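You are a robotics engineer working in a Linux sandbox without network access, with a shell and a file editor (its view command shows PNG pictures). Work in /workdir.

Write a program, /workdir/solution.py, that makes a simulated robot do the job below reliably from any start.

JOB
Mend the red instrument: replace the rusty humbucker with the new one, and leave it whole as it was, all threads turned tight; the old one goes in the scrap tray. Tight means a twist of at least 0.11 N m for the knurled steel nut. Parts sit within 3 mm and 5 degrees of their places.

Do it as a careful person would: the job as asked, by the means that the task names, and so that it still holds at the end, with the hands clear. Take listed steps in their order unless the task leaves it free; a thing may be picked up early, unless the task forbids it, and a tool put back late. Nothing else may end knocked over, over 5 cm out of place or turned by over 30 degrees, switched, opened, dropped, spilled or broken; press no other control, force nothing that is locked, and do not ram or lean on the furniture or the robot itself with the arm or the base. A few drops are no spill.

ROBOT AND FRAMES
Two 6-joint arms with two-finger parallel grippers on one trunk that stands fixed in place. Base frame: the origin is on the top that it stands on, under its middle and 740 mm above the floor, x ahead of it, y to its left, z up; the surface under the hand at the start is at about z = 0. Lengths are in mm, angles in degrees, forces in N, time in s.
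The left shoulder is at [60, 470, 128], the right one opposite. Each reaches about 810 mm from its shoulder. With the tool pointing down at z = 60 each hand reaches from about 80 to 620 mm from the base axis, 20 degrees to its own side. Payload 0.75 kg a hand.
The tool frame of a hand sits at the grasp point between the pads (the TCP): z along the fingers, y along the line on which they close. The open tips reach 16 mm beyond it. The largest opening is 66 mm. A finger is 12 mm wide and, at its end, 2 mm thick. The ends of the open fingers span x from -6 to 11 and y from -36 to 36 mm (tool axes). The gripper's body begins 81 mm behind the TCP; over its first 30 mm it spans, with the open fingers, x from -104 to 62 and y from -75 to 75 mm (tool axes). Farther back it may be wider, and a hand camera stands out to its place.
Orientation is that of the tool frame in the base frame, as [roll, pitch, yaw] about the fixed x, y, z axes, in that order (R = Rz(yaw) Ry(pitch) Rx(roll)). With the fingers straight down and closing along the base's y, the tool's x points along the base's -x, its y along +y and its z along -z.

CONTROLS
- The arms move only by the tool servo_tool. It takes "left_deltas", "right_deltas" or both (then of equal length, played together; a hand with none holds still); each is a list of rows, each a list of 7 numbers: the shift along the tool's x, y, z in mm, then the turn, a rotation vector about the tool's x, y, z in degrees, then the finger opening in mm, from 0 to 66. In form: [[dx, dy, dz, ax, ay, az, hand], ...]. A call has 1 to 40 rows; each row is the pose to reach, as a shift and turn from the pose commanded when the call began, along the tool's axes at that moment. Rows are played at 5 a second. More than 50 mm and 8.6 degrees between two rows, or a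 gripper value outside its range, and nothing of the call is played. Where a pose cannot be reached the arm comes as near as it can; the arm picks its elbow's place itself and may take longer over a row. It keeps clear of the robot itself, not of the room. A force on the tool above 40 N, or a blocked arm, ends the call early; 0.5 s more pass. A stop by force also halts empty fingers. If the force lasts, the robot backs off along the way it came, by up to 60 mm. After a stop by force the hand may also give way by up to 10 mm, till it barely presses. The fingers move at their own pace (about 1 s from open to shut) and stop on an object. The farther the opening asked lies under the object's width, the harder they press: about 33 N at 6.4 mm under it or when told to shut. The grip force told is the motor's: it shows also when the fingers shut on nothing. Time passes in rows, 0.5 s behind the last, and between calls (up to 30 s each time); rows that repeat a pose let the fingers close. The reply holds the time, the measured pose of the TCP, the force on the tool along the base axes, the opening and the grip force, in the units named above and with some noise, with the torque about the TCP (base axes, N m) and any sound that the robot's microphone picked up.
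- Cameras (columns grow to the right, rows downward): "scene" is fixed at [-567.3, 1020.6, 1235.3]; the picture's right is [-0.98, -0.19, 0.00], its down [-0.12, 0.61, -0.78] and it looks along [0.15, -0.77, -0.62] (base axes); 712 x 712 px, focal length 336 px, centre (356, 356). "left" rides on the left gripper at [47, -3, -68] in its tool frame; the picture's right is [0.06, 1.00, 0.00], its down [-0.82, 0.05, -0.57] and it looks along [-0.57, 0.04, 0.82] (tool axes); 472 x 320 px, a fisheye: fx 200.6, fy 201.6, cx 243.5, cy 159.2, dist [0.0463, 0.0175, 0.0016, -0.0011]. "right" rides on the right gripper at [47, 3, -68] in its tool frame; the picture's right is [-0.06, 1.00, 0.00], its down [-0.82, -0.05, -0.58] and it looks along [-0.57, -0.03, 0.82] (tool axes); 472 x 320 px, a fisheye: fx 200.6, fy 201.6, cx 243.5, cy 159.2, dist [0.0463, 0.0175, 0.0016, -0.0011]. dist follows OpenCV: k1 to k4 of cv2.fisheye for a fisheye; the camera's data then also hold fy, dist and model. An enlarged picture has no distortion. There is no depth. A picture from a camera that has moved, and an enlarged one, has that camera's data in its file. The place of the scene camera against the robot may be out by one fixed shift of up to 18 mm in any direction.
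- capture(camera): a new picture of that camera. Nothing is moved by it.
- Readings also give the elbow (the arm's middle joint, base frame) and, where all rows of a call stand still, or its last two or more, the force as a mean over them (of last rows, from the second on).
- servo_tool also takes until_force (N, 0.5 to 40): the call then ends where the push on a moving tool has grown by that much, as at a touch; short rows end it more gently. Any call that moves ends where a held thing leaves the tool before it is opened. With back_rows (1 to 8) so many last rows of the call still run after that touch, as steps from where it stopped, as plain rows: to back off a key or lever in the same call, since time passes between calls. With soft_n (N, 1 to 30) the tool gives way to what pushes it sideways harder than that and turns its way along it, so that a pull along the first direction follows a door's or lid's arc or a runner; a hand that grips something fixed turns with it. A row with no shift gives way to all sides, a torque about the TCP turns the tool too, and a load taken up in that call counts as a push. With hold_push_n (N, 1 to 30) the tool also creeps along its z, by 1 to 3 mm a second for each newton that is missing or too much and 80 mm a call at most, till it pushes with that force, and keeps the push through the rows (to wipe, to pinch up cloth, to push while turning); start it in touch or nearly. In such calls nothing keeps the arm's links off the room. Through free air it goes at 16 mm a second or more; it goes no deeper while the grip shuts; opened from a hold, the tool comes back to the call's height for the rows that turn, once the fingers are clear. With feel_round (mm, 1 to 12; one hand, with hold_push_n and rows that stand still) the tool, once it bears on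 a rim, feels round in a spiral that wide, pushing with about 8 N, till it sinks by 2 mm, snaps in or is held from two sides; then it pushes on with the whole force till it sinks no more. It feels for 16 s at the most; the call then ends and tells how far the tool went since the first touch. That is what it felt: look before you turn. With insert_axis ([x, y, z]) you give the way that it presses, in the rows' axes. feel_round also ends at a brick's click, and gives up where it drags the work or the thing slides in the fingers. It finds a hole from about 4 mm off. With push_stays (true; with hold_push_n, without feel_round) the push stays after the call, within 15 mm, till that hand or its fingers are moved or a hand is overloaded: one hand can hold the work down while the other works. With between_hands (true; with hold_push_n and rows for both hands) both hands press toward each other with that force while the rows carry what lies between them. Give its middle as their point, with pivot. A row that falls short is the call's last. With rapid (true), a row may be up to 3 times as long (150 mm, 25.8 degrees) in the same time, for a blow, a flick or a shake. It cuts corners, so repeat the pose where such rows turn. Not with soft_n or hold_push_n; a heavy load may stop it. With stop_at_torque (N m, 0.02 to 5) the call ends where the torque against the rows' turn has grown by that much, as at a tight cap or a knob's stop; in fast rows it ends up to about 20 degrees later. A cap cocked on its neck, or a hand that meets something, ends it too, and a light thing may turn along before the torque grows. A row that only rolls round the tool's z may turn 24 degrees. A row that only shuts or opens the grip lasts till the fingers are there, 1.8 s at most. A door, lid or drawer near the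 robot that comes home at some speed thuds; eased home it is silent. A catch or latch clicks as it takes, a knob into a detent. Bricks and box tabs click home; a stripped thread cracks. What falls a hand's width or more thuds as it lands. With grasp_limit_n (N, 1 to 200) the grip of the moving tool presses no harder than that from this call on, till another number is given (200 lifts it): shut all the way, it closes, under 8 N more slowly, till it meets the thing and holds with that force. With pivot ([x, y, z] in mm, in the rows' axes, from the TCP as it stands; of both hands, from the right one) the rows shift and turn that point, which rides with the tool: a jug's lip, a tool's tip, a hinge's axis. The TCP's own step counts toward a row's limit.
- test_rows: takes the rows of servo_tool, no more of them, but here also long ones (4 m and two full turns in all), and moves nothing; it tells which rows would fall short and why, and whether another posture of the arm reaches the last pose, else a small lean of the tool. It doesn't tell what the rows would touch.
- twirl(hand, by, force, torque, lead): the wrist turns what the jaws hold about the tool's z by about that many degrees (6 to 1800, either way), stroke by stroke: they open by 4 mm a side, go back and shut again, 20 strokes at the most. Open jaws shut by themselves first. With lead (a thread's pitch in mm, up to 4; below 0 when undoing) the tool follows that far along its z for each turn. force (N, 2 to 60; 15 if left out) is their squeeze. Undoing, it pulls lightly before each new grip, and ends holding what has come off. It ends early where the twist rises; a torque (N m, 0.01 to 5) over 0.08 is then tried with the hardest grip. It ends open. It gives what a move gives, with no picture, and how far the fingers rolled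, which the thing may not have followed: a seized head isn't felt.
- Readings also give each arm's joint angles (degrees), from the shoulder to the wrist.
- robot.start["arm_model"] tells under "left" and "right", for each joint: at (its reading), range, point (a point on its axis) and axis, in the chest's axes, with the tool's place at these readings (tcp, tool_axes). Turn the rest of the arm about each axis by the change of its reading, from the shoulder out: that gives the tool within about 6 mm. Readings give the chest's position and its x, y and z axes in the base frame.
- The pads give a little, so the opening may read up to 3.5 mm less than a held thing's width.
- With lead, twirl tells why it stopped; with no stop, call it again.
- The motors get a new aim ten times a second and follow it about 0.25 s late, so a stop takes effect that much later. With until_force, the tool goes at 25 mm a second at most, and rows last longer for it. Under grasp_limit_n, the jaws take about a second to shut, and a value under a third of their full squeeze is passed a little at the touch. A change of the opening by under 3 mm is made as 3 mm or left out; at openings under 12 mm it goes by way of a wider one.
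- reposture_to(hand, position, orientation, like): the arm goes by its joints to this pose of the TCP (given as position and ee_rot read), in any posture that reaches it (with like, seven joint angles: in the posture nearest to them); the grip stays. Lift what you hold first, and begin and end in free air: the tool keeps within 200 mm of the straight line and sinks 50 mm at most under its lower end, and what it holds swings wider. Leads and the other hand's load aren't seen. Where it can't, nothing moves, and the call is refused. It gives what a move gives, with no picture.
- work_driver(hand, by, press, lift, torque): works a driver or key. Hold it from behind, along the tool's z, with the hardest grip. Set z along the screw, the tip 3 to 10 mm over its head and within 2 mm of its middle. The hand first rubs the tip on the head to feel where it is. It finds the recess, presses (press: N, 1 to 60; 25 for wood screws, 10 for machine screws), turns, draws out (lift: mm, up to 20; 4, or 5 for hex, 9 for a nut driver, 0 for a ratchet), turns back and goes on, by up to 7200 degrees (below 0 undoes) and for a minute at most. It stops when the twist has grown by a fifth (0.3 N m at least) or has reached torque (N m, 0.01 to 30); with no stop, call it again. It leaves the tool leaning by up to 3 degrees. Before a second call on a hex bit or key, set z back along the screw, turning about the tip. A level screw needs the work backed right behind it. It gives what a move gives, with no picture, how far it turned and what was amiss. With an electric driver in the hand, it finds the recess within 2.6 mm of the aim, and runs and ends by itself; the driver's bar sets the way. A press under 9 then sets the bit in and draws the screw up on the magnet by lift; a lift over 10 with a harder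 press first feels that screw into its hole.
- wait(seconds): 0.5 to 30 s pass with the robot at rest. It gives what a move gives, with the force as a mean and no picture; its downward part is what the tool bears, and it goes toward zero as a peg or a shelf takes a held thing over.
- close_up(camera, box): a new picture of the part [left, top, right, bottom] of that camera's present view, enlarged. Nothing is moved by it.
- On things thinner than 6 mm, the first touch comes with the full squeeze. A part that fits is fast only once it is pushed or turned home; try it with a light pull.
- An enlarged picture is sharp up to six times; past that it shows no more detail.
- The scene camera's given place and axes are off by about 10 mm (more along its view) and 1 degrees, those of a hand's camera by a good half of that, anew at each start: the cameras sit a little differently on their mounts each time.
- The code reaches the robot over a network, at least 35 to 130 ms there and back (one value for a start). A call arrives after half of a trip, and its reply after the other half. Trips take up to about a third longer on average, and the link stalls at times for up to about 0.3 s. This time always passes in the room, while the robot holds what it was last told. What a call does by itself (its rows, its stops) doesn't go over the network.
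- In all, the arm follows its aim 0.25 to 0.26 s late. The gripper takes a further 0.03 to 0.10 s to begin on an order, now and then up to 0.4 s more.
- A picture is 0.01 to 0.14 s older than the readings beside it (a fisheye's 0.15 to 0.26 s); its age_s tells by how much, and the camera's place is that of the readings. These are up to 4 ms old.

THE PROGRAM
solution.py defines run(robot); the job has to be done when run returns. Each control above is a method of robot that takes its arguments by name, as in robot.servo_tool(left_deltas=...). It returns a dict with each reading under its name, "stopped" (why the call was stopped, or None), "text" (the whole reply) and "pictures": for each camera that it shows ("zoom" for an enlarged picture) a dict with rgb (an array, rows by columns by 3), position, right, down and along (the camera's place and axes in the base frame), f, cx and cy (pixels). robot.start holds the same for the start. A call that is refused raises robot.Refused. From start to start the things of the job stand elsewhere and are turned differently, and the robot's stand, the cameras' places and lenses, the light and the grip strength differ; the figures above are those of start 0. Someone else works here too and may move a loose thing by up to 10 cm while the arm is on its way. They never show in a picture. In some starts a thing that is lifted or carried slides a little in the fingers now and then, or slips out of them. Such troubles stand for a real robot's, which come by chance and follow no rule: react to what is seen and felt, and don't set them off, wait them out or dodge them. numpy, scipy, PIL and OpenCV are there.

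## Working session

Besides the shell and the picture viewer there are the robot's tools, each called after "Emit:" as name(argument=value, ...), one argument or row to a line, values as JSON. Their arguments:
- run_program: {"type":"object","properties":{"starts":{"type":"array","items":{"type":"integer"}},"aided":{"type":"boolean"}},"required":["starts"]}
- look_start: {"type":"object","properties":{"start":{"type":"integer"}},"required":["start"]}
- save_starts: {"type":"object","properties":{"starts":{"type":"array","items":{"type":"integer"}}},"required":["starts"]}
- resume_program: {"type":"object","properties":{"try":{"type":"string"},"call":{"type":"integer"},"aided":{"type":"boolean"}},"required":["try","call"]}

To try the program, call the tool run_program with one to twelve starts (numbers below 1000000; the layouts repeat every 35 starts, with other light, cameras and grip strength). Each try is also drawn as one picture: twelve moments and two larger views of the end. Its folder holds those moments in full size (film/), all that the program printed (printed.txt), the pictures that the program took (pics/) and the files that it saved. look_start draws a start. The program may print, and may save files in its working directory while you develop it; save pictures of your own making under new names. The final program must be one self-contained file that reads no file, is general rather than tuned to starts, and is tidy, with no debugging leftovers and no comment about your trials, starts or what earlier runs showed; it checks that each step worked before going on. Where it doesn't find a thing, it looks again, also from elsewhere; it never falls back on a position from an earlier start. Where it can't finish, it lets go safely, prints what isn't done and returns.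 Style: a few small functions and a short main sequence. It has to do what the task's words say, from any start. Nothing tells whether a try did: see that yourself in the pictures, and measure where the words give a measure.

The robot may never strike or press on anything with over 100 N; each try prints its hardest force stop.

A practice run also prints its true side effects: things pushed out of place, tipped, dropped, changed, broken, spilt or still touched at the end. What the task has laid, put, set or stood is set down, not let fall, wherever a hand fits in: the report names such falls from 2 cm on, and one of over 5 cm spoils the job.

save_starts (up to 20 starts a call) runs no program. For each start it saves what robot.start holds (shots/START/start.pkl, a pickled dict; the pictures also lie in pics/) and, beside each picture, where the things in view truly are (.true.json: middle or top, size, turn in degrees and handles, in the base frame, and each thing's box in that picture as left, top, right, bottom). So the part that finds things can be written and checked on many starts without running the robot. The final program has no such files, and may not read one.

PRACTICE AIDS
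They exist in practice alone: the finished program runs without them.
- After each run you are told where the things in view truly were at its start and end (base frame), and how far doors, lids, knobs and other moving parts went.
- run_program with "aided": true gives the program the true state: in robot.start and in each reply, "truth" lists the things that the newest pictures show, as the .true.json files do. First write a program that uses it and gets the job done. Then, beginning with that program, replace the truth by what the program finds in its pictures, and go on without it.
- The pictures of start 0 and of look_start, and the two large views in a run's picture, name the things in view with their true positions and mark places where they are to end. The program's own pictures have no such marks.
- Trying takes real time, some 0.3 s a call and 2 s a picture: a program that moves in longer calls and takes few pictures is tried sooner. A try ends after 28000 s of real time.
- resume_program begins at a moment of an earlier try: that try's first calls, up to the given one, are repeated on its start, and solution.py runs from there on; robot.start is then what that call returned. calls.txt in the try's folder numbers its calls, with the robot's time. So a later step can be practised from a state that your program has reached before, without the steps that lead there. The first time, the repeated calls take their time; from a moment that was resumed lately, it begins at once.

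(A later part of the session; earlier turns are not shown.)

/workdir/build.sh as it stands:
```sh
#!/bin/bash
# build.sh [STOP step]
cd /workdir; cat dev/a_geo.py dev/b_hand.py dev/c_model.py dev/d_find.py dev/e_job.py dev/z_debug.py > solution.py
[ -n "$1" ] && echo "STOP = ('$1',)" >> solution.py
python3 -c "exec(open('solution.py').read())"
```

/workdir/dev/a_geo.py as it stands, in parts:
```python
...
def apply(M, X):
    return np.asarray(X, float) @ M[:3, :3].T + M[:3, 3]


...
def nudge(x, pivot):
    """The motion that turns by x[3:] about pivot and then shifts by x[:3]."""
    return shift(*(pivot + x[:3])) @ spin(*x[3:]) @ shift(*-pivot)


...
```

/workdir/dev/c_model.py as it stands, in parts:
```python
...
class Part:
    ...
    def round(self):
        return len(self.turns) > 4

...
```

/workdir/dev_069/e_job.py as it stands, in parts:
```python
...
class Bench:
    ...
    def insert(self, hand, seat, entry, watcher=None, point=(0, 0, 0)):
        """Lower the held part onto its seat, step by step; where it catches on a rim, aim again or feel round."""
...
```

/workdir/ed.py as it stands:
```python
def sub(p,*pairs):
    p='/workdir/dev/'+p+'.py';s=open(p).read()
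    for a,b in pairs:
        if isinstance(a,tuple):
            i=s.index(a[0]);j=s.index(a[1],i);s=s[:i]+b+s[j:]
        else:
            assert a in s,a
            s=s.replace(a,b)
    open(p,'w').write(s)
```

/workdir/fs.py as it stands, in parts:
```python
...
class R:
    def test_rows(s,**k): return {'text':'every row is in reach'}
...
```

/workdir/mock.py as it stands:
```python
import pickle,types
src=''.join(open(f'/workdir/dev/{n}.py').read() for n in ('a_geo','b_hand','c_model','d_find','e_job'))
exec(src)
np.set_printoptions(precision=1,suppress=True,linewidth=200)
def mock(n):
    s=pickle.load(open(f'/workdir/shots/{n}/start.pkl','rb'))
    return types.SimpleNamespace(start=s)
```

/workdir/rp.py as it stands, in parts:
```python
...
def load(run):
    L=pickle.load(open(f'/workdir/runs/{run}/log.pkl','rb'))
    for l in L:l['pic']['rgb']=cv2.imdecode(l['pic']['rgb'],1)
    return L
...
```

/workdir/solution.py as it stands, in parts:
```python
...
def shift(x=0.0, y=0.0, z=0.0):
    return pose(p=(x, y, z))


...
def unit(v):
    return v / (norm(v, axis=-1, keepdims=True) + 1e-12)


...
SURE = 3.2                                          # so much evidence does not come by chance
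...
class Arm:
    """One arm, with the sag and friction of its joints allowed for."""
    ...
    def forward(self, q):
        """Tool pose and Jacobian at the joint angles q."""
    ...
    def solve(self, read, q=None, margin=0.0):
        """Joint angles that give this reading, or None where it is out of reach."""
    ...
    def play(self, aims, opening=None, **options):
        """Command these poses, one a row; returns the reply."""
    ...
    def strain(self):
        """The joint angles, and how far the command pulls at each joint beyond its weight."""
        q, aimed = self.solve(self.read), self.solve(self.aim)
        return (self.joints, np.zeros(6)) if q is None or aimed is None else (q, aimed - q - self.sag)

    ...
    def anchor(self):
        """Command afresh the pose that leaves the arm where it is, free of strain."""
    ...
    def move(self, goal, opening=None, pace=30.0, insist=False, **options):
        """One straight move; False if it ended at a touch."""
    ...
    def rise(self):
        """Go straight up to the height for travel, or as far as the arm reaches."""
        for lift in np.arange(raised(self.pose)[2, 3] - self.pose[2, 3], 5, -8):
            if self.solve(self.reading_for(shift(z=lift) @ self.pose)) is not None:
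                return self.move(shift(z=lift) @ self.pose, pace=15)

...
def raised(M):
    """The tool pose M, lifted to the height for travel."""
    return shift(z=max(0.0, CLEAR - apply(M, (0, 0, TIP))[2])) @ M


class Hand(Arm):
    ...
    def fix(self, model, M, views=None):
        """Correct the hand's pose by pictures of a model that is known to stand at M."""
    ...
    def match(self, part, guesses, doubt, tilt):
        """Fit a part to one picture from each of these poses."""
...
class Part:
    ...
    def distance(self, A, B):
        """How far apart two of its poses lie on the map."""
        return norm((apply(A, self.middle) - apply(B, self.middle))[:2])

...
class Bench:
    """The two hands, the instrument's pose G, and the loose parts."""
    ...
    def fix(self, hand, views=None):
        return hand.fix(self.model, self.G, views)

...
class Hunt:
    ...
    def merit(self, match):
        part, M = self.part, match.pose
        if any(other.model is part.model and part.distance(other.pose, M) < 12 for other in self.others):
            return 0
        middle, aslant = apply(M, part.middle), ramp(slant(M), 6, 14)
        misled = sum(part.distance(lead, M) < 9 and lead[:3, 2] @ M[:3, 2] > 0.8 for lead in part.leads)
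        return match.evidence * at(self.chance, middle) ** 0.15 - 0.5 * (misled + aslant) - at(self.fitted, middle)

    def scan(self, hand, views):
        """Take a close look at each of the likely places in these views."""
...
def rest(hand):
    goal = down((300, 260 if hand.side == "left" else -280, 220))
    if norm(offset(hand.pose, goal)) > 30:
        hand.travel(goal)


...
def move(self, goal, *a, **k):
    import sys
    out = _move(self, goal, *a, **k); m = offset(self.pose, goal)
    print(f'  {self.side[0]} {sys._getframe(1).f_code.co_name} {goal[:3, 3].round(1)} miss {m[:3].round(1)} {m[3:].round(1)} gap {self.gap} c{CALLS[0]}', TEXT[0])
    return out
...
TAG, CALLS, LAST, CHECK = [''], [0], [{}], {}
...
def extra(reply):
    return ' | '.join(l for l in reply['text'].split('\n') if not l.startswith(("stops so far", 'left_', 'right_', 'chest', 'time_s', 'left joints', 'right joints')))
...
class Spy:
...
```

View /workdir/m.png

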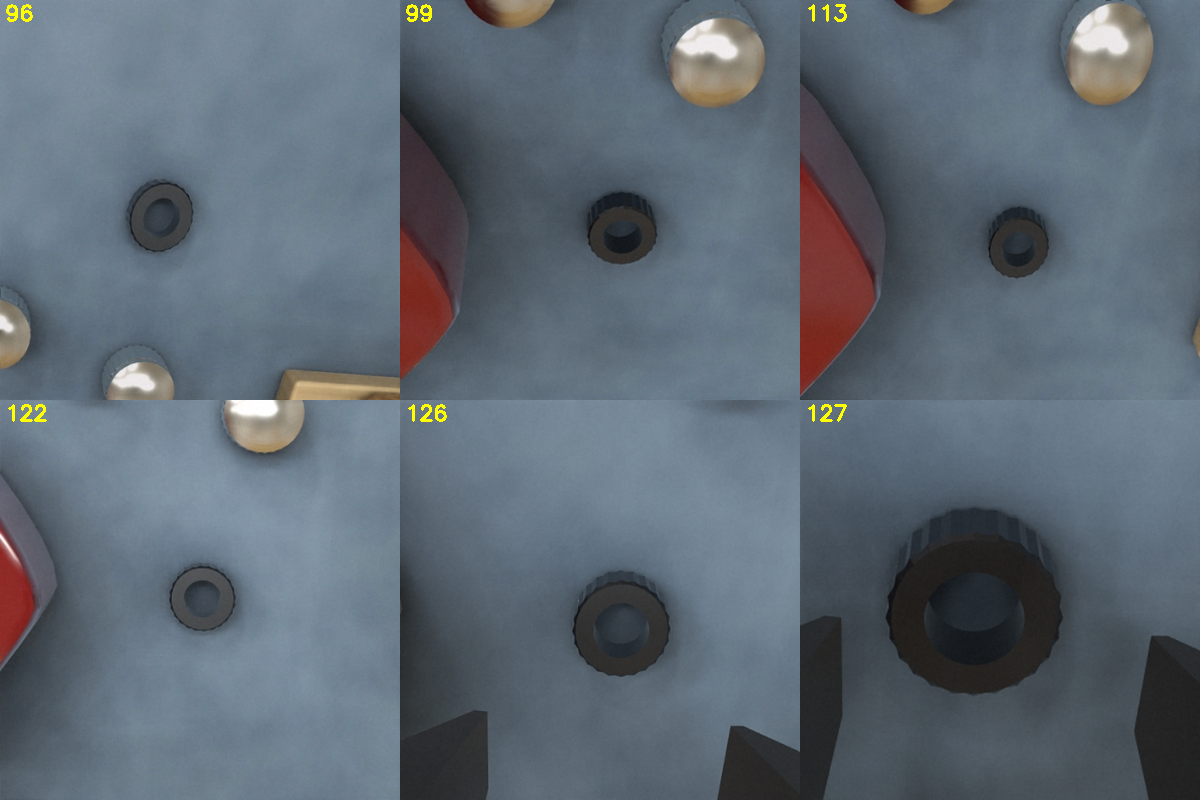

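```bash
cd /workdir && head -c 1500 runs/089_start223/calls.txt | cut -c1-300; ls runs/089_start223; python3 - <<'E'
import pickle,numpy as np
M=pickle.load(open('runs/089_start223/moves.pkl','rb'))
for m in M[:3]:print(m['by'],m['read'][:3,3],m['F'],m['text'][:300])
L=pickle.load(open('runs/089_start226/log.pkl','rb'));seen=set()
for i,l in enumerate(L):
    T=l['truth'] or [];T=T['things'] if isinstance(T,dict) else T
    for t in T:
        if t['name']=='knurled steel nut' and i>88:
            k=(tuple(t['centre']),t['tilt'])
            if k not in seen:seen.add(k);print(i,l['call'],k,l['pose'][:3,3].round())
E
grep -l "== cameras call 0" runs/*/printed.txt | wc -l; grep -A1 "== cameras call 0" runs/*/printed.txt | grep Beginning
```

```text
1 3.5 s servo_tool
2 4.7 s reposture_to
3 7.7 s servo_tool
4 8.8 s reposture_to
5 11.3 s servo_tool
6 12.1 s reposture_to
7 12.2 s test_rows
8 13.7 s servo_tool
9 15.1 s servo_tool
10 16.5 s servo_tool
11 18.1 s servo_tool
12 19.3 s servo_tool
13 20.5 s servo_tool
14 22.1 s servo_tool
15 22.2 s close_up
16 23.3 s servo_tool
17 23.4 s close_up
18 25.2 s servo_tool
19 26.0 s reposture_to
20 26.1 s test_rows
21 27.6 s servo_tool
22 29.0 s servo_tool
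23 30.4 s servo_tool
24 31.8 s servo_tool
25 33.1 s servo_tool
26 34.3 s servo_tool
27 35.9 s servo_tool
28 36.0 s close_up
29 37.7 s servo_tool
30 37.8 s close_up
31 40.3 s servo_tool
32 41.5 s servo_tool
33 41.6 s close_up
34 41.7 s close_up
35 45.0 s servo_tool
36 46.2 s servo_tool
37 46.3 s close_up
38 46.5 s close_up
39 48.6 s servo_tool
40 49.4 s reposture_to
41 49.6 s test_rows
42 51.0 s servo_tool
43 52.5 s servo_tool
44 53.9 s servo_tool
45 55.4 s servo_tool
46 56.6 s servo_tool
47 56.7 s close_up
48 56.8 s close_up
49 59.8 s servo_tool
50 60.7 s reposture_to
51 60.8 s test_rows
52 62.2 s servo_tool
53 63.6 s servo_tool
54 65.0 s servo_tool
55 66.5 s servo_tool
56 67.7 s servo_tool
57 69.4 s servo_tool
58 70.6 s servo_tool
59 70.7 s close_up
60 70.9 s close_up
61 71.6 s close_up
62 71.9 s close_up
63 72.3 s close_up
64 72.6 s close_up
65 73.0 s close_up
66 76.0 s servo_tool
67 77.3 s servo_tool
68 77.4 s close_up
69 77.5 s close_up
70 78.2 s close_up
71 81.4 s servo_tool
72 82.7 s servo_tool
73 82.8 s close_up
74 83.0 s clos
calls.txt
check.pkl
film
film.png
log.pkl
moves.pkl
pics
printed.txt
solution.py
move [298.4 261.3 219.5] [4.7, -3.7, 1.9] 
tune [265.7 264.2 222.6] [3.4, -2.8, 0.7] 
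tune [295.5 264.3 216.5] [-2.5, 4.0, -2.0] 
89 418 ((294.0, 166.0, 4.0), 0) [259. -45.  90.]
89 418 ((197.0, 177.0, 4.0), 0) [259. -45.  90.]
89 418 ((266.0, -33.0, 56.0), 0) [259. -45.  90.]
90 491 ((265.0, -27.0, 82.0), 2) [258. -40.  91.]
91 497 ((33.0, 182.0, 8.0), 90) [216. 130. 138.]
128 556 ((292.0, 168.0, 32.0), 0) [293. 158.  42.]
129 568 ((198.0, 224.0, 4.0), 0) [199. 214.  56.]
226 703 ((197.0, 228.0, 35.0), 1) [196. 217.  47.]
227 715 ((293.0, 163.0, 4.0), 0) [292. 154.  54.]
232 732 ((195.0, 177.0, 35.0), 0) [194. 165.  46.]
233 744 ((182.0, 151.0, 4.0), 0) [179. 141.  53.]
274 804 ((291.0, 165.0, 32.0), 1) [292. 155.  45.]
275 820 ((196.0, 198.0, 4.0), 0) [196. 186.  56.]
71
runs/089_start223/printed.txt-Beginning the step again: the left hand met something on its way
```

View /workdir/runs/089_start226/film.png

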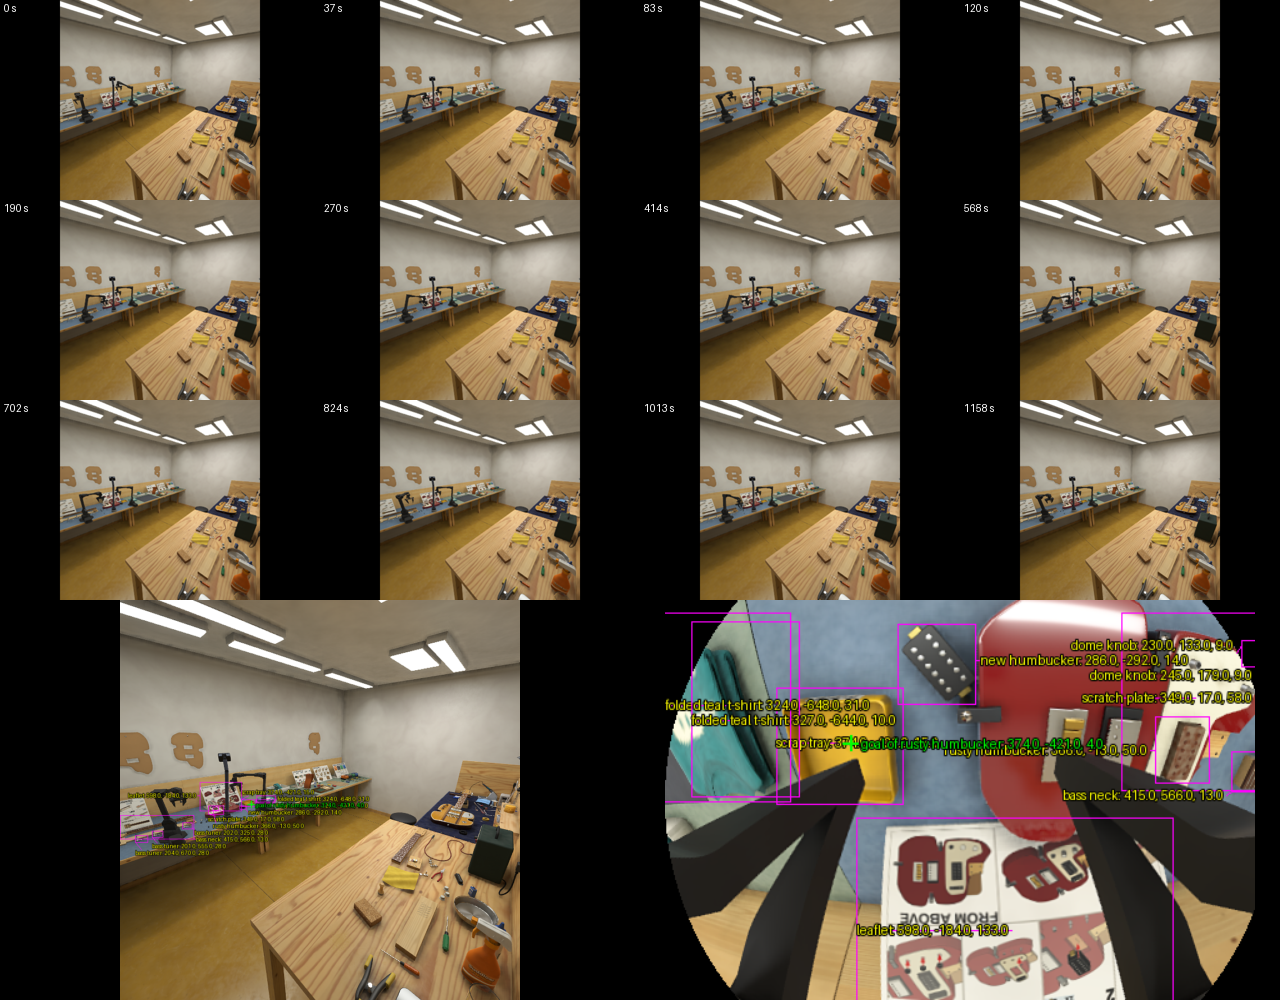

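```bash
cd /workdir && ./build.sh find && cat >> solution.py <<'E'
_call = Arm.call
def call(self, control, **k):
    out = _call(self, control, **k)
    if CALLS[0] < 6: print('CALL', CALLS[0], {a: (np.round(b[0], 1), np.round(b[-1], 1), len(b)) for a, b in k.items() if 'deltas' in a}, out['stopped'], '\n', out['text'])
    return out
Arm.call = call
_run = run
def run(robot):
    print(robot.start['text'][:1500]); _run(robot)
E
```

```text
(no output)
```

Emit:
run_program(
  starts=[223],
)

```text
start 223: the program ran to its end; ended at 11 s after 6 calls; force stops 0; side effects: none; picture: runs/090_start223/film.png
truly, at the start (base frame, mm): new humbucker middle [294.0, -349.0, 14.0], turned 15.0 degrees; scratch plate middle [349.0, 17.0, 58.0], turned -90.0 degrees; knurled steel nut middle [277.0, 65.0, 56.0], turned -90.0 degrees; knurled steel nut middle [270.0, 15.0, 56.0], turned -90.0 degrees; knurled steel nut middle [266.0, -33.0, 56.0], turned -90.0 degrees; dome knob middle [277.0, 65.0, 71.0], turned -90.0 degrees; dome knob middle [270.0, 15.0, 71.0], turned -90.0 degrees; rusty humbucker middle [366.0, -13.0, 50.0], turned -90.0 degrees; scrap tray top [431.0, -416.0, 4.0], turned -88.0 degrees; scrap tray middle [431.0, -416.0, 15.0], turned -88.0 degrees; leaflet middle [597.0, -64.0, 133.0], turned -87.0 degrees; folded teal t-shirt middle [324.0, -648.0, 31.0], turned -89.0 degrees; folded teal t-shirt middle [327.0, -644.0, 10.0], turned -91.0 degrees; bass tuner middle [202.0, 325.0, 28.0], turned -92.0 degrees
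truly, at the end (base frame, mm): new humbucker middle [294.0, -349.0, 14.0], turned 15.0 degrees; scratch plate middle [349.0, 17.0, 58.0], turned -90.0 degrees; knurled steel nut middle [277.0, 65.0, 56.0], turned -90.0 degrees; knurled steel nut middle [270.0, 15.0, 56.0], turned -90.0 degrees; knurled steel nut middle [266.0, -33.0, 56.0], turned -90.0 degrees; dome knob middle [277.0, 65.0, 71.0], turned -90.0 degrees; dome knob middle [270.0, 15.0, 71.0], turned -90.0 degrees; rusty humbucker middle [366.0, -13.0, 50.0], turned -90.0 degrees; scrap tray top [431.0, -416.0, 4.0], turned -88.0 degrees; scrap tray middle [431.0, -416.0, 15.0], turned -88.0 degrees; leaflet middle [597.0, -64.0, 133.0], turned -87.0 degrees; bass tuner middle [202.0, 325.0, 28.0], turned -92.0 degrees; folded teal t-shirt middle [324.0, -648.0, 31.0], turned -89.0 degrees; folded teal t-shirt middle [327.0, -644.0, 10.0], turned -91.0 degrees
```

```bash
cd /workdir && grep -v "^$" runs/090_start223/printed.txt | cut -c1-600 | head -90
```

```text
time_s: 0.0
left_position: [288.7, 6.5, 239.4]
left_ee_rot: [179.2, -0.3, 179.8]
left_ft_force: [0.0, -0.4, -1.1]
left_wrist_torque: [0.06, 0.04, 0.02]
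left_finger_gap: 66.0
left_finger_force: 0.1
left_joint angles: [63.8, 47.9, 0.0, 11.3, 0.0, 121.7, 63.5]
left_elbow: [176.1, 234.9, 284.9]
right_position: [368.4, -313.6, 242.4]
right_ee_rot: [-179.6, -0.5, 179.9]
right_ft_force: [1.3, -0.2, 0.0]
right_wrist_torque: [-0.04, -0.02, 0.0]
right_finger_gap: 66.0
right_finger_force: 0.0
right_joint angles: [26.9, -2.2, 0.0, 89.9, -0.1, 93.0, 27.0]
right_elbow: [103.1, -448.0, 429.9]
chest position: [0.3, 0.0, 128.1]
chest axes: [[1.0, 0.0004, 0.0], [-0.0004, 1.0, 0.0], [0.0, 0.0, 1.0]]
== cameras call 0
CALL 1 {'left_deltas': (array([ 0., -0.,  0.,  0.,  0., -0., 66.]), array([ -8.7, 255.7,  18. ,   1.5,  -1.1,  -0.1,  66. ]), 11)} stopped in row 11 (left hand): the arm was blocked; the commanded pose is now the measured one 
 time_s: 3.5
left_position: [415.4, 102.5, 252.3]
left_ee_rot: [-179.5, 0.2, -179.5]
left_ft_force: [5.0, -4.7, 5.1]
left_wrist_torque: [-0.15, -0.13, -0.03]
left_finger_gap: 66.0
left_finger_force: 0.1
left_joint angles: [45.9, 50.9, 0.0, 2.0, 0.2, 126.7, 46.5]
left_elbow: [248.1, 276.0, 270.9]
right_position: [368.2, -313.7, 242.3]
right_ee_rot: [-179.6, -0.5, 179.9]
right_ft_force: [0.3, 0.0, 2.0]
right_wrist_torque: [-0.01, 0.08, 0.0]
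right_finger_gap: 66.0
right_finger_force: 0.1
right_joint angles: [26.9, -2.2, 0.0, 89.9, -0.1, 93.0, 27.0]
right_elbow: [103.1, -448.0, 429.9]
left joints allow a turn about the tool's z of: [0.0, 0.0]
chest position: [0.3, 0.0, 128.1]
chest axes: [[1.0, 0.0, 0.0], [0.0, 1.0, 0.0], [0.0, 0.0, 1.0]]
stops so far: 1
stopped in row 11 (left hand): the arm was blocked; the commanded pose is now the measured one
CALL 2 {} None 
 time_s: 4.7
left_position: [415.9, 102.1, 250.0]
left_ee_rot: [-180.0, -0.2, -179.5]
left_ft_force: [3.9, -3.4, 4.3]
left_wrist_torque: [-0.15, -0.1, -0.02]
left_finger_gap: 66.0
left_finger_force: 0.1
left_joint angles: [45.9, 49.9, 0.0, 4.7, 0.2, 125.5, 46.5]
left_elbow: [246.1, 278.1, 276.1]
right_position: [368.1, -313.7, 242.2]
right_ee_rot: [-179.6, -0.6, 179.9]
right_ft_force: [0.1, 0.8, 1.3]
right_wrist_torque: [-0.06, 0.06, 0.03]
right_finger_gap: 66.0
right_finger_force: 0.1
right_joint angles: [26.9, -2.2, 0.0, 89.9, -0.1, 92.9, 27.0]
right_elbow: [103.1, -448.0, 429.9]
chest position: [0.3, 0.0, 128.1]
chest axes: [[1.0, 0.0, 0.0], [0.0, 1.0, 0.0], [0.0, 0.0, 1.0]]
stops so far: 1
Beginning the step again: the left hand met something on its way
CALL 3 {'left_deltas': (array([-0.,  0., -0., -0.,  0., -0., 66.]), array([115.4, 160.4,  28.4,  -0.1,  -0.2,   0.6,  66. ]), 9)} stopped in row 9 (left hand): the arm was blocked; the commanded pose is now the measured one 
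 time_s: 7.7
left_position: [415.4, 102.9, 253.6]
left_ee_rot: [-179.6, 0.3, -179.5]
left_ft_force: [5.3, -4.6, 5.8]
left_wrist_torque: [-0.16, -0.08, -0.06]
left_finger_gap: 66.0
left_finger_force: 0.0
left_joint angles: [45.9, 50.7, 0.0, 2.2, 0.1, 126.6, 46.5]
left_elbow: [248.2, 276.2, 272.1]
right_position: [368.0, -313.7, 242.0]
right_ee_rot: [-179.6, -0.6, 179.9]
right_ft_force: [1.2, 1.1, 1.4]
right_wrist_torque: [-0.08, 0.04, 0.04]
right_finger_gap: 66.0
right_finger_force: 0.1
right_joint angles: [26.9, -2.2, 0.0, 90.0, -0.1, 92.9, 27.0]
right_elbow: [103.1, -448.0, 429.9]
left joints allow a turn about the tool's z of: [220.0, -120.0]
chest position: [0.3, 0.0, 128.1]
chest axes: [[1.0, 0.0, 0.0], [0.0, 1.0, 0.0], [0.0, 0.0, 1.0]]
stops so far: 2
stopped in row 9 (left hand): the arm was blocked; the commanded pose is now the measured one
CALL 4 {} None 
 time_s: 8.8
```

```bash
cd /workdir && grep -v "^$" runs/090_start223/printed.txt | cut -c1-200 | sed -n '90,140p' | grep -E "CALL|left_(pos|joint)"; cat > q40.py <<'E'
exec(open('/workdir/mock.py').read())
import glob
class R: start=pickle.load(open(sorted(glob.glob('shots/*/start.pkl'))[0],'rb'))
a=Arm(R,'left');print(a.limits)
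for e in range(0,40,3):
    q=np.array([0,45,e,0,0,0.]);M=np.eye(4)
    for axis,pivot,angle in list(zip(a.axes,a.pivots,q-a.rest))[:3]: M=M@nudge(np.r_[0,0,0,axis*angle],pivot)
    print(e,round(norm(apply(M,a.pivots[4])-a.pivots[1]),2),end='; ')
print()
E=[]
for f in sorted(glob.glob('shots/*/start.pkl')):
    s=pickle.load(open(f,'rb'));E.append((round(s['left_joint angles'][3]),round(s['right_joint angles'][3]),f.split('/')[1]))
print(sorted(E))
mins=[]
for f in sorted(glob.glob('runs/08[36]_start*/moves.pkl')):
    M=pickle.load(open(f,'rb'));m=min([(round(m['q'][2]),m['side'],m['tag']) for m in M if m['q'] is not None]);mins.append(m)
print(sorted(mins))
E
python3 q40.py
```

```text
left_position: [415.3, 103.3, 251.0]
left_joint angles: [45.9, 50.7, 0.0, 2.8, 0.1, 126.6, 46.5]
CALL 5 {'left_deltas': (array([-0., -0.,  0., -0.,  0., -0., 66.]), array([115.3, 160.1,  29.7,  -0.1,  -0.2,   0.6,  66. ]), 9)} None 
left_position: [416.5, 101.4, 245.1]
left_joint angles: [45.9, 50.5, 0.0, 4.5, 0.1, 125.7, 46.5]
[[-175.  175.]
 [-104.   70.]
 [   2.  178.]
 [-175.  175.]
 [-105.  126.]
 [-175.  175.]]
0 602.9; 3 604.25; 6 605.18; 9 605.7; 12 605.8; 15 605.48; 18 604.75; 21 603.61; 24 602.05; 27 600.08; 30 597.7; 33 594.91; 36 591.71; 39 588.11; 
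[(10, 79, '159'), (14, 89, '28'), (15, 75, '20'), (15, 84, '25'), (17, 88, '5000'), (19, 90, '29'), (20, 83, '5004'), (21, 84, '5024'), (21, 85, '5006'), (23, 75, '5022'), (23, 81, '5032'), (24, 76, '5009'), (25, 82, '5'), (25, 93, '8'), (26, 87, '12'), (26, 89, '26'), (27, 75, '5034'), (27, 78, '5019'), (27, 88, '5039'), (28, 80, '10'), (28, 86, '5016'), (28, 92, '5015'), (29, 82, '16'), (30, 86, '19'), (30, 86, '5027'), (31, 80, '5037'), (32, 82, '14'), (32, 92, '30'), (33, 85, '34'), (34, 81, '23'), (34, 81, '32'), (34, 82, '3'), (34, 86, '5020'), (34, 88, '5014'), (35, 76, '5030'), (35, 81, '15'), (35, 87, '5005'), (36, 76, '5017'), (36, 77, '5031'), (36, 81, '13'), (36, 94, '17'), (37, 79, '5002'), (39, 80, '1'), (40, 82, '5029'), (40, 82, '5033'), (41, 75, '18'), (41, 80, '5011'), (41, 86, '7'), (41, 87, '22'), (42, 94, '5025'), (45, 81, '33'), (46, 84, '5003'), (47, 78, '27'), (55, 80, '5038'), (77, 76, '5013'), (77, 79, '5021'), (77, 83, '2'), (79, 82, '5012'), (80, 80, '6'), (82, 82, '9'), (84, 85, '5018'), (86, 87, '31'), (86, 98, '11'), (88, 84, '24'), (91, 81, '5023'), (92, 81, '5036'), (93, 80, '5028'), (93, 84, '5035'), (93, 85, '5008'), (93, 87, '0'), (93, 87, '5007'), (93, 91, '5010'), (93, 92, '5026'), (94, 76, '21'), (94, 80, '4'), (99, 78, '5001')]
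[(28, 'right', 'new'), (29, 'right', 'new'), (35, 'right', 'refit'), (36, 'left', 'refit'), (36, 'right', 'new'), (36, 'right', 'refit'), (36, 'right', 'scrap'), (36, 'right', 'scrap'), (37, 'left', 'undo0'), (37, 'right', 'new'), (37, 'right', 'refit'), (37, 'right', 'refit'), (37, 'right', 'scrap'), (38, 'right', 'new'), (38, 'right', 'refit'), (38, 'right', 'refit'), (38, 'right', 'refit'), (38, 'right', 'scrap'), (38, 'right', 'scrap'), (38, 'right', 'scrap'), (38, 'right', 'scrap'), (39, 'right', 'new'), (40, 'left', 'knob0'), (40, 'right', 'new')]
```

```bash
cd /workdir && export OMP_NUM_THREADS=1 && cat > /tmp/e.py <<'E'
from ed import sub
sub('b_hand',('''    def anchor(self):
        """Command afresh the pose that leaves the arm where it is, free of strain."""
        self.aim = self.forward(self.strain()[0] + self.sag)[0]
''','''    def anchor(self, q=None):
        """Command afresh, by the joints, the pose that leaves the arm free of strain: where it is, or at q."""
        q = self.strain()[0] if q is None else q
        self.aim = self.forward(q + self.sag)[0]
'''),('''like=self.readings["joint angles"])''','''like=np.insert(q * self.sense, 2, 0).tolist())'''),
('''            self.rise()
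            self.move(raised(goal), opening)
''','''            self.rise()
            if self.joints[2] < 22:                 # a straight move might fold a straight elbow the wrong way
                self.anchor(self.solve(shift(*unit(self.pivots[1] - self.read[:3, 3]) * (25, 25, 0)) @ self.read))
            self.move(raised(goal), opening)
'''))
sub('c_model',('''    def turned_over(self, M):''','''    def grounded(self, M, eye):
        """The pose M, drawn toward the eye until it is not under the bench: one picture tells distance poorly."""
        sight, sunk = eye - M[:3, 3], max(-apply(M, self.hull)[:, 2].min(), 0)
        return shift(*sight * sunk / sight[2]) @ M

    def turned_over(self, M):'''))
sub('e_job',('''            self.fix(hand, views)
            hunt.scan(hand, views)
''','''            hunt.apart = 12 if self.fix(hand, views) else 30
            hunt.scan(hand, views)
'''),('''        self.score, self.found = 0.6 * SURE, None
''','''        self.score, self.found = 0.6 * SURE, None
        self.apart = 12                             # a match nearer than this to a like part is that part
'''),('''part.distance(other.pose, M) < 12 for other''','''part.distance(other.pose, M) < self.apart for other'''),
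('''                self.score, self.found = self.merit(match), match.pose
                M = match.pose
''','''                self.score, M = self.merit(match), match.pose
                self.found = part.grounded(M, views[0].camera[:3, 3])
'''))
E
PYTHONPATH=. python3 /tmp/e.py; ./build.sh pull0; awk 'length>120' dev/[a-e]_*.py | head; python3 -c "import ast;ast.parse(open('solution.py').read())"
```

```text
        self.note(self.robot.reposture_to(hand=self.side, position=self.aim[:3, 3].tolist(), orientation=angles.tolist(),
    (92.47, -24.3), (93.43, -20.49), (93.03, -8.72), (90.6, 12.72), (88.74, 22.36), (88.1, 24.22), (87.08, 25.9), (85.83, 27.43), (84.14, 28.46), (78.86, 31.05), (75.14, 32.3), (65.72, 35.05), (54.19, 37.39), (44.4, 38.02), (22.82, 38.3), (-14.47, 38.37), (-35.97, 40.27), (-37.91, 40.64), (-44.76, 44.51), (-45.87, 46.15), (-52.93, 60.17), (-61.22, 86.36), (-67.12, 100.92), (-68.35, 102.46), (-69.78, 103.82), (-71.43, 104.86), (-73.32, 105.35), (-75.29, 105.25), (-81.17, 105.49), (-85.07, 105.07), (-96.65, 102.98), (-100.44, 101.96), (-107.84, 99.32), (-109.41, 98.12), (-111.98, 95.15), (-113.48, 91.52), (-117.38, 80.42), (-122.93, 59.56), (-126.38, 44.25), (-127.44, 34.5), (-127.47, 14.88), (-126.69, -14.54), (-125.68, -30.21), (-124.72, -34.02), (-123.98, -35.85), (-119.47, -39.67), (-113.97, -41.79), (-110.24, -43.02), (-100.57, -44.66), (-88.8, -45.15), (-49.56, -45.47), (15.19, -45.52), (54.43, -44.92), (66.15, -43.72), (68.03, -43.15), (77.03, -39.22), (78.68, -38.16), (86.17, -31.81), (87.58, -30.44), (91.44, -25.99)], PLATE_TOP)
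```

Emit:
run_program(
  starts=[223,159,28],
  aided=true,
)

```text
start 223: the program ran to its end; ended at 16 s after 9 calls; force stops 0; side effects: none; picture: runs/091_start223/film.png
truly, at the start (base frame, mm): new humbucker middle [294.0, -349.0, 14.0], turned 15.0 degrees; scratch plate middle [349.0, 17.0, 58.0], turned -90.0 degrees; knurled steel nut middle [277.0, 65.0, 56.0], turned -90.0 degrees; knurled steel nut middle [270.0, 15.0, 56.0], turned -90.0 degrees; knurled steel nut middle [266.0, -33.0, 56.0], turned -90.0 degrees; dome knob middle [277.0, 65.0, 71.0], turned -90.0 degrees; dome knob middle [270.0, 15.0, 71.0], turned -90.0 degrees; rusty humbucker middle [366.0, -13.0, 50.0], turned -90.0 degrees; scrap tray top [431.0, -416.0, 4.0], turned -88.0 degrees; scrap tray middle [431.0, -416.0, 15.0], turned -88.0 degrees; leaflet middle [597.0, -64.0, 133.0], turned -87.0 degrees; folded teal t-shirt middle [324.0, -648.0, 31.0], turned -89.0 degrees; folded teal t-shirt middle [327.0, -644.0, 10.0], turned -91.0 degrees; bass tuner middle [202.0, 325.0, 28.0], turned -92.0 degrees
truly, at the end (base frame, mm): new humbucker middle [294.0, -349.0, 14.0], turned 15.0 degrees; scratch plate middle [349.0, 17.0, 58.0], turned -90.0 degrees; knurled steel nut middle [277.0, 65.0, 56.0], turned -90.0 degrees; knurled steel nut middle [270.0, 15.0, 56.0], turned -90.0 degrees; knurled steel nut middle [266.0, -33.0, 56.0], turned -90.0 degrees; dome knob middle [277.0, 65.0, 71.0], turned -90.0 degrees; dome knob middle [270.0, 15.0, 71.0], turned -90.0 degrees; rusty humbucker middle [366.0, -13.0, 50.0], turned -90.0 degrees; scrap tray top [431.0, -416.0, 4.0], turned -88.0 degrees; scrap tray middle [431.0, -416.0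, 15.0], turned -88.0 degrees; leaflet middle [597.0, -64.0, 133.0], turned -87.0 degrees; bass tuner middle [202.0, 325.0, 28.0], turned -92.0 degrees; folded teal t-shirt middle [324.0, -648.0, 31.0], turned -89.0 degrees; folded teal t-shirt middle [327.0, -644.0, 10.0], turned -91.0 degrees

start 159: the program ran to its end; ended at 77 s after 81 calls; force stops 0; side effects: none; picture: runs/091_start159/film.png
truly, at the start (base frame, mm): new humbucker middle [193.0, -292.0, 14.0], turned -137.0 degrees; scratch plate middle [349.0, 17.0, 58.0], turned -90.0 degrees; knurled steel nut middle [277.0, 65.0, 56.0], turned -90.0 degrees; knurled steel nut middle [270.0, 15.0, 56.0], turned -90.0 degrees; knurled steel nut middle [266.0, -33.0, 56.0], turned -90.0 degrees; dome knob middle [277.0, 65.0, 71.0], turned -90.0 degrees; dome knob middle [270.0, 15.0, 71.0], turned -90.0 degrees; rusty humbucker middle [366.0, -13.0, 50.0], turned -90.0 degrees; scrap tray top [410.0, -386.0, 4.0], turned -97.0 degrees; scrap tray middle [410.0, -386.0, 15.0], turned -97.0 degrees; leaflet middle [617.0, -127.0, 133.0], turned -85.0 degrees; bass tuner middle [202.0, 325.0, 28.0], turned -92.0 degrees
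truly, at the end (base frame, mm): new humbucker middle [193.0, -292.0, 14.0], turned -137.0 degrees; scratch plate middle [349.0, 17.0, 58.0], turned -90.0 degrees; knurled steel nut middle [266.0, -33.0, 56.0], turned -90.0 degrees; dome knob middle [277.0, 65.0, 71.0], turned -90.0 degrees; dome knob middle [270.0, 15.0, 71.0], turned -90.0 degrees; rusty humbucker middle [366.0, -13.0, 50.0], turned -90.0 degrees; scrap tray top [410.0, -386.0, 4.0], turned -97.0 degrees; bass tuner middle [202.0, 325.0, 28.0], turned -92.0 degrees; scrap tray middle [410.0, -386.0, 15.0], turned -97.0 degrees; bass tuner middle [204.0, 440.0, 28.0], turned -88.0 degrees; bass neck middle [415.0, 566.0, 13.0], turned -90.0 degrees; bass tuner middle [201.0, 555.0, 28.0], turned -94.0 degrees; leaflet middle [617.0, -127.0, 133.0], turned -85.0 degrees; folded teal t-shirt middle [324.0, -648.0, 31.0], turned -89.0 degrees; folded teal t-shirt middle [327.0, -644.0, 10.0], turned -91.0 degrees

start 28: the program ran to its end; ended at 76 s after 78 calls; force stops 0; side effects: none; picture: runs/091_start28/film.png
truly, at the start (base frame, mm): new humbucker middle [94.0, -134.0, 14.0], turned 3.0 degrees; scratch plate middle [349.0, 17.0, 58.0], turned -90.0 degrees; knurled steel nut middle [277.0, 65.0, 56.0], turned -90.0 degrees; knurled steel nut middle [270.0, 15.0, 56.0], turned -90.0 degrees; knurled steel nut middle [266.0, -33.0, 56.0], turned -90.0 degrees; dome knob middle [277.0, 65.0, 71.0], turned -90.0 degrees; dome knob middle [270.0, 15.0, 71.0], turned -90.0 degrees; rusty humbucker middle [366.0, -13.0, 50.0], turned -90.0 degrees; scrap tray top [297.0, -423.0, 4.0], turned -90.0 degrees; scrap tray middle [297.0, -423.0, 15.0], turned -90.0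 degrees; leaflet middle [627.0, -79.0, 133.0], turned -91.0 degrees; bass tuner middle [202.0, 325.0, 28.0], turned -92.0 degrees; folded teal t-shirt middle [324.0, -648.0, 31.0], turned -89.0 degrees; folded teal t-shirt middle [327.0, -644.0, 10.0], turned -91.0 degrees
truly, at the end (base frame, mm): new humbucker middle [94.0, -134.0, 14.0], turned 3.0 degrees; scratch plate middle [349.0, 17.0, 58.0], turned -90.0 degrees; knurled steel nut middle [277.0, 65.0, 56.0], turned -90.0 degrees; knurled steel nut middle [270.0, 15.0, 56.0], turned -90.0 degrees; knurled steel nut middle [266.0, -33.0, 56.0], turned -90.0 degrees; dome knob middle [277.0, 65.0, 71.0], turned -90.0 degrees; dome knob middle [270.0, 15.0, 71.0], turned -90.0 degrees; rusty humbucker middle [366.0, -13.0, 50.0], turned -90.0 degrees; scrap tray top [297.0, -423.0, 4.0], turned -90.0 degrees; bass tuner middle [202.0, 325.0, 28.0], turned -92.0 degrees; scrap tray middle [297.0, -423.0, 15.0], turned -90.0 degrees; bass tuner middle [204.0, 440.0, 28.0], turned -88.0 degrees; bass neck middle [415.0, 566.0, 13.0], turned -90.0 degrees; bass tuner middle [201.0, 555.0, 28.0], turned -94.0 degrees; folded teal t-shirt middle [324.0, -648.0, 31.0], turned -89.0 degrees; folded teal t-shirt middle [327.0, -644.0, 10.0], turned -91.0 degrees
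```

```bash
cd /workdir && head -12 runs/091_start223/printed.txt | cut -c1-500; cat runs/091_start223/calls.txt; head -5 runs/091_start159/printed.txt | cut -c1-200; head -4 runs/091_start159/calls.txt;  head -4 runs/091_start28/calls.txt
```

```text
== cameras call 0
Beginning the step again: the left hand met something on its way
Beginning the step again: the left hand met something on its way
FAILED cameras the left hand met something on its way ||  ['run', 'carry_out', 'calibrate_cameras', 'rest', 'travel', 'move', 'move', 'rows', 'play']
. . . . . 







1 1.4 s reposture_to
2 4.5 s servo_tool
3 5.7 s reposture_to
4 6.9 s reposture_to
5 9.7 s servo_tool
6 10.8 s reposture_to
7 12.1 s reposture_to
8 14.8 s servo_tool
9 15.9 s reposture_to
== cameras call 0
  l travel [300. 260. 220.] miss [ 1.9 -0.5  1.4] [-0.3 -0.3 -0.2] gap 66.0 c2 
 > tune left sag [-0.05 -0.61 -0.43  0.07 -0.08  0.13] friction [0.11 0.65 0.52 0.24 0.18 0.19]
  l travel [300. 260. 220.] miss [-0.7 -0.4  0.2] [-0.1 -0.  -0.2] gap 66.0 c9 
  l calibrate_cameras [300.7 260.4 219.8] miss [-0.1  0.1 -0.1] [ 0. -0.  0.] gap 66.0 c10 
1 1.4 s reposture_to
2 4.0 s servo_tool
3 4.8 s reposture_to
4 4.9 s test_rows
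1 1.3 s reposture_to
2 4.0 s servo_tool
3 4.8 s reposture_to
4 4.9 s test_rows
```

```bash
cd /workdir && ./build.sh find && cat >> solution.py <<'E'
_call = Arm.call
def call(self, control, **k):
    if CALLS[0] < 4 and 'left_deltas' in k: print('TEST', self.robot.test_rows(left_deltas=k['left_deltas'])['text'][-700:])
    out = _call(self, control, **k)
    if CALLS[0] < 10: print('CALL', CALLS[0], {a: (np.round(b[0], 1), np.round(b[-1], 1), len(b)) if 'deltas' in a else b for a, b in k.items()}, out['stopped'], out['left_position'], out['left_joint angles'], extra(out))
    return out
Arm.call = call
E
```

```text
(no output)
```

Emit:
run_program(
  starts=[223],
  aided=true,
)

```text
start 223: the program ran to its end; ended at 41 s after 34 calls; force stops 0; side effects: none; picture: runs/092_start223/film.png
truly, at the start (base frame, mm): new humbucker middle [294.0, -349.0, 14.0], turned 15.0 degrees; scratch plate middle [349.0, 17.0, 58.0], turned -90.0 degrees; knurled steel nut middle [277.0, 65.0, 56.0], turned -90.0 degrees; knurled steel nut middle [270.0, 15.0, 56.0], turned -90.0 degrees; knurled steel nut middle [266.0, -33.0, 56.0], turned -90.0 degrees; dome knob middle [277.0, 65.0, 71.0], turned -90.0 degrees; dome knob middle [270.0, 15.0, 71.0], turned -90.0 degrees; rusty humbucker middle [366.0, -13.0, 50.0], turned -90.0 degrees; scrap tray top [431.0, -416.0, 4.0], turned -88.0 degrees; scrap tray middle [431.0, -416.0, 15.0], turned -88.0 degrees; leaflet middle [597.0, -64.0, 133.0], turned -87.0 degrees; folded teal t-shirt middle [324.0, -648.0, 31.0], turned -89.0 degrees; folded teal t-shirt middle [327.0, -644.0, 10.0], turned -91.0 degrees; bass tuner middle [202.0, 325.0, 28.0], turned -92.0 degrees
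truly, at the end (base frame, mm): new humbucker middle [294.0, -349.0, 14.0], turned 15.0 degrees; scratch plate middle [349.0, 17.0, 58.0], turned -90.0 degrees; knurled steel nut middle [277.0, 65.0, 56.0], turned -90.0 degrees; knurled steel nut middle [270.0, 15.0, 56.0], turned -90.0 degrees; knurled steel nut middle [266.0, -33.0, 56.0], turned -90.0 degrees; dome knob middle [277.0, 65.0, 71.0], turned -90.0 degrees; dome knob middle [270.0, 15.0, 71.0], turned -90.0 degrees; rusty humbucker middle [366.0, -13.0, 50.0], turned -90.0 degrees; scrap tray top [431.0, -416.0, 4.0], turned -88.0 degrees; bass tuner middle [202.0, 325.0, 28.0], turned -92.0 degrees; scrap tray middle [431.0, -416.0, 15.0], turned -88.0 degrees; bass tuner middle [204.0, 440.0, 28.0], turned -88.0 degrees; bass neck middle [415.0, 566.0, 13.0], turned -90.0 degrees; leaflet middle [597.0, -64.0, 133.0], turned -87.0 degrees; bass tuner middle [201.0, 555.0, 28.0], turned -94.0 degrees; folded teal t-shirt middle [324.0, -648.0, 31.0], turned -89.0 degrees
```

```bash
cd /workdir && grep -v "^$" runs/092_start223/printed.txt | cut -c1-700 | head -30
```

```text
== cameras call 0
CALL 1 {'hand': 'left', 'position': [277.4530467437411, 29.307372965812334, 243.6925702763827], 'orientation': [179.6477724433907, -0.07750886102487974, 179.7985248569813], 'like': [63.796349772508016, 31.679106282928455, 0.0, 41.46296590657248, -0.04293357697120043, 107.7223116901193, 63.51628927532548]} None [287.2, 9.6, 243.1] [63.8, 52.0, 0.0, 1.9, 0.0, 126.7, 63.5] 
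TEST every row is in reach
CALL 3 {'left_deltas': (array([ 0.,  0., -0.,  0., -0., -0., 66.]), array([-20.1, 233.1,  20.2,   1. ,  -0.9,  -0.1,  66. ]), 10)} stopped in row 10 (left hand): the arm was blocked; the commanded pose is now the measured one [418.8, 103.6, 245.8] [45.6, 51.6, 0.0, 2.0, -0.1, 126.6, 45.4] stopped in row 10 (left hand): the arm was blocked; the commanded pose is now the measured one
CALL 4 {'hand': 'left', 'position': [418.0681049895045, 104.34818454330252, 250.2701436951233], 'orientation': [-179.8431866734051, 0.25026405095343796, 179.9004678933137], 'like': [45.64823320934491, 42.265612341828025, 0.0, 20.882473009963366, -0.036168681289985884, 117.09090209288476, 45.46559110810935]} None [419.0, 102.9, 243.3] [45.6, 51.6, 0.0, 2.6, 0.0, 126.5, 45.4] 
Beginning the step again: the left hand met something on its way
CALL 5 {'hand': 'left', 'position': [401.2321107127826, 121.07538211161781, 247.56295592873116], 'orientation': [179.8562565039553, -0.14916412229775278, 179.79798179259754], 'like': [45.65758182726098, 30.741420066269416, 0.0, 42.29515141696937, 0.044783656163060716, 107.69677892839992, 45.40339699956485]} None [419.0, 102.9, 243.5] [45.6, 51.7, 0.0, 2.4, 0.1, 126.5, 45.4] 
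CALL 6 {'left_deltas': (array([ 0.,  0.,  0.,  0.,  0., -0., 66.]), array([103.4, 140.9,  23.3,   0.9,  -1. ,  -0.1,  66. ]), 8)} stopped in row 8 (left hand): the arm was blocked; the commanded pose is now the measured one [425.9, 110.2, 244.2] [44.5, 51.7, 0.0, 2.3, 0.0, 126.5, 44.4] stopped in row 8 (left hand): the arm was blocked; the commanded pose is now the measured one
CALL 7 {'hand': 'left', 'position': [425.16372828430195, 110.92411941983079, 248.67318675175594], 'orientation': [-179.95002553556193, 0.05709783122288341, 179.8992581463192], 'like': [44.540907808250864, 42.53704326846792, 0.0, 20.70459280516588, 0.035513544277238726, 117.20944254808238, 44.390206868759776]} None [426.4, 110.2, 241.9] [44.5, 51.8, 0.0, 2.7, -0.1, 126.4, 44.4] 
Beginning the step again: the left hand met something on its way
CALL 8 {'hand': 'left', 'position': [408.2671196232804, 128.01418675525045, 246.16338935605594], 'orientation': [179.65071854751304, -0.14362825949686223, 179.9980301081532], 'like': [44.56026817668905, 30.77879062956619, 0.0, 42.51196286271068, -0.11696246627876243, 107.58333765952314, 44.45749628134698]} None [423.6, 113.0, 232.1] [44.5, 51.1, 0.0, 6.5, -0.1, 126.6, 44.4] 
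CALL 9 {'left_deltas': (array([ 0.,  0.,  0., -0.,  0.,  0., 66.]), array([110.1, 134.1,  22.4,   1.1,  -0.9,   0.1,  66. ]), 8)} None [298.9, 261.9, 218.8] [41.1, -7.7, 0.0, 100.5, -0.1, 87.6, 41.1] 
  l travel [300. 260. 220.] miss [ 1.1 -1.9  1.2] [-0.4 -0.2  0. ] gap 66.0 c9 
 > tune left sag [ 0.12 -0.55 -0.52  0.08 -0.03  0.1 ] friction [0.15 0.62 0.47 0.12 0.22 0.26]
  l travel [300. 260. 220.] miss [-0.4  0.6  0.9] [-0.  -0.1  0.1] gap 66.0 c16 
  l calibrate_cameras [300.4 259.4 219.1] miss [-0.8  0.5  0. ] [ 0.1  0.1 -0. ] gap 66.0 c17 
  l grip at [300.9 258.5 219.1] j6 41.0 F [0.1, -0.6, 0.2] Tz 0.02 gap 23.5 c18 
  l grip at [301.  258.6 219.1] j6 41.1 F [1.0, 0.0, -0.5] Tz 0.01 gap 66.0 c20 
   fit fingers_model #[0, 1] share 0.96 ev 8.2 d [-1.35 -2.26 -6.16] [ 0.1  -0.43 -0.01]
  r travel [ 300. -280.  220.] miss [ 1.4  0.9 -2.4] [-0.1  0.3 -0.2] gap 66.0 c22 
 > tune right sag [-0.03 -0.56 -0.53 -0.01  0.06 -0.05] friction [0.12 0.62 0.44 0.15 0.18 0.14]
  r travel [ 300. -280.  220.] miss [ 0.3 -0.4  0.6] [ 0.  -0.1  0. ] gap 66.0 c29 
  r calibrate_cameras [ 299.7 -279.6  219.4] miss [-0.2 -0.1 -0.2] [-0.1  0.1  0.2] gap 66.0 c30 
  r grip at [ 299.9 -279.5  219.7] j6 -38.5 F [-1.8, -0.5, -2.0] Tz 0.0 gap 23.5 c31 
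  r grip at [ 300.  -279.4  219.8] j6 -38.5 F [-0.8, -0.4, -0.5] Tz 0.04 gap 66.0 c33 
   fit fingers_model #[2, 3] share 0.98 ev 8.6 d [ 3.04 -2.11  0.58] [ 0.39 -0.02 -0.39]
== find call 34
FINISHED
. . . . . 
```

```bash
cd /workdir && export OMP_NUM_THREADS=1 && cat > /tmp/e.py <<'E'
from ed import sub
sub('b_hand',('''            if self.joints[2] < 22:                 # a straight move might fold a straight elbow the wrong way
                self.anchor(self.solve(shift(*unit(self.pivots[1] - self.read[:3, 3]) * (25, 25, 0)) @ self.read))
''','''            self.bend_elbow()
'''),('''    def rise(self):''','''    def bend_elbow(self):
        """A straight elbow may fold the wrong way; with the wrist at its stop, only the right way is open."""
        for _ in range(3):
            if (bend := 24 - self.joints[2]) > 4:
                q = self.joints + bend * np.array([0, -0.51, 1, 0, 0, 0])
                self.anchor(np.r_[q[:4], self.limits[4, 1] - 2, q[5]])

    def rise(self):'''))
E
PYTHONPATH=. python3 /tmp/e.py; ./build.sh find && cat >> solution.py <<'E'
def run(robot):
    job = Bench(Spy(robot)); h = job.left
    def home(t):
        print(t, 'from', h.joints, h.read[:3, 3]); h.bend_elbow(); print('    bent', h.joints, h.read[:3, 3])
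        try: rest(h)
        except Failed as e: print('    FAIL', e)
        print('    rest', h.joints, h.read[:3, 3])
    home('start')
    for e, z in ((11, 0), (10, 0), (12, 0), (9, 0), (11, 9), (10, 9), (8, 9), (10, 14)):
        h.anchor(np.array([50, 47.9 - 0.51 * (e - 11.3) + z, e, 0, 121.7 - 0.49 * (e - 11.3) - z, 50]))
        M = h.aim; h.play([shift(8, -8, 0) @ M] * 4, until_force=30)
        if e < 10:
            h.anchor(np.array([50, 47.9 - 0.51 * (3 - 11.3) + z, 3, 0, 121.7 - 0.49 * (3 - 11.3) - z, 50]))
        home(f'e {e} z {z}')
E
```

```text
(no output)
```

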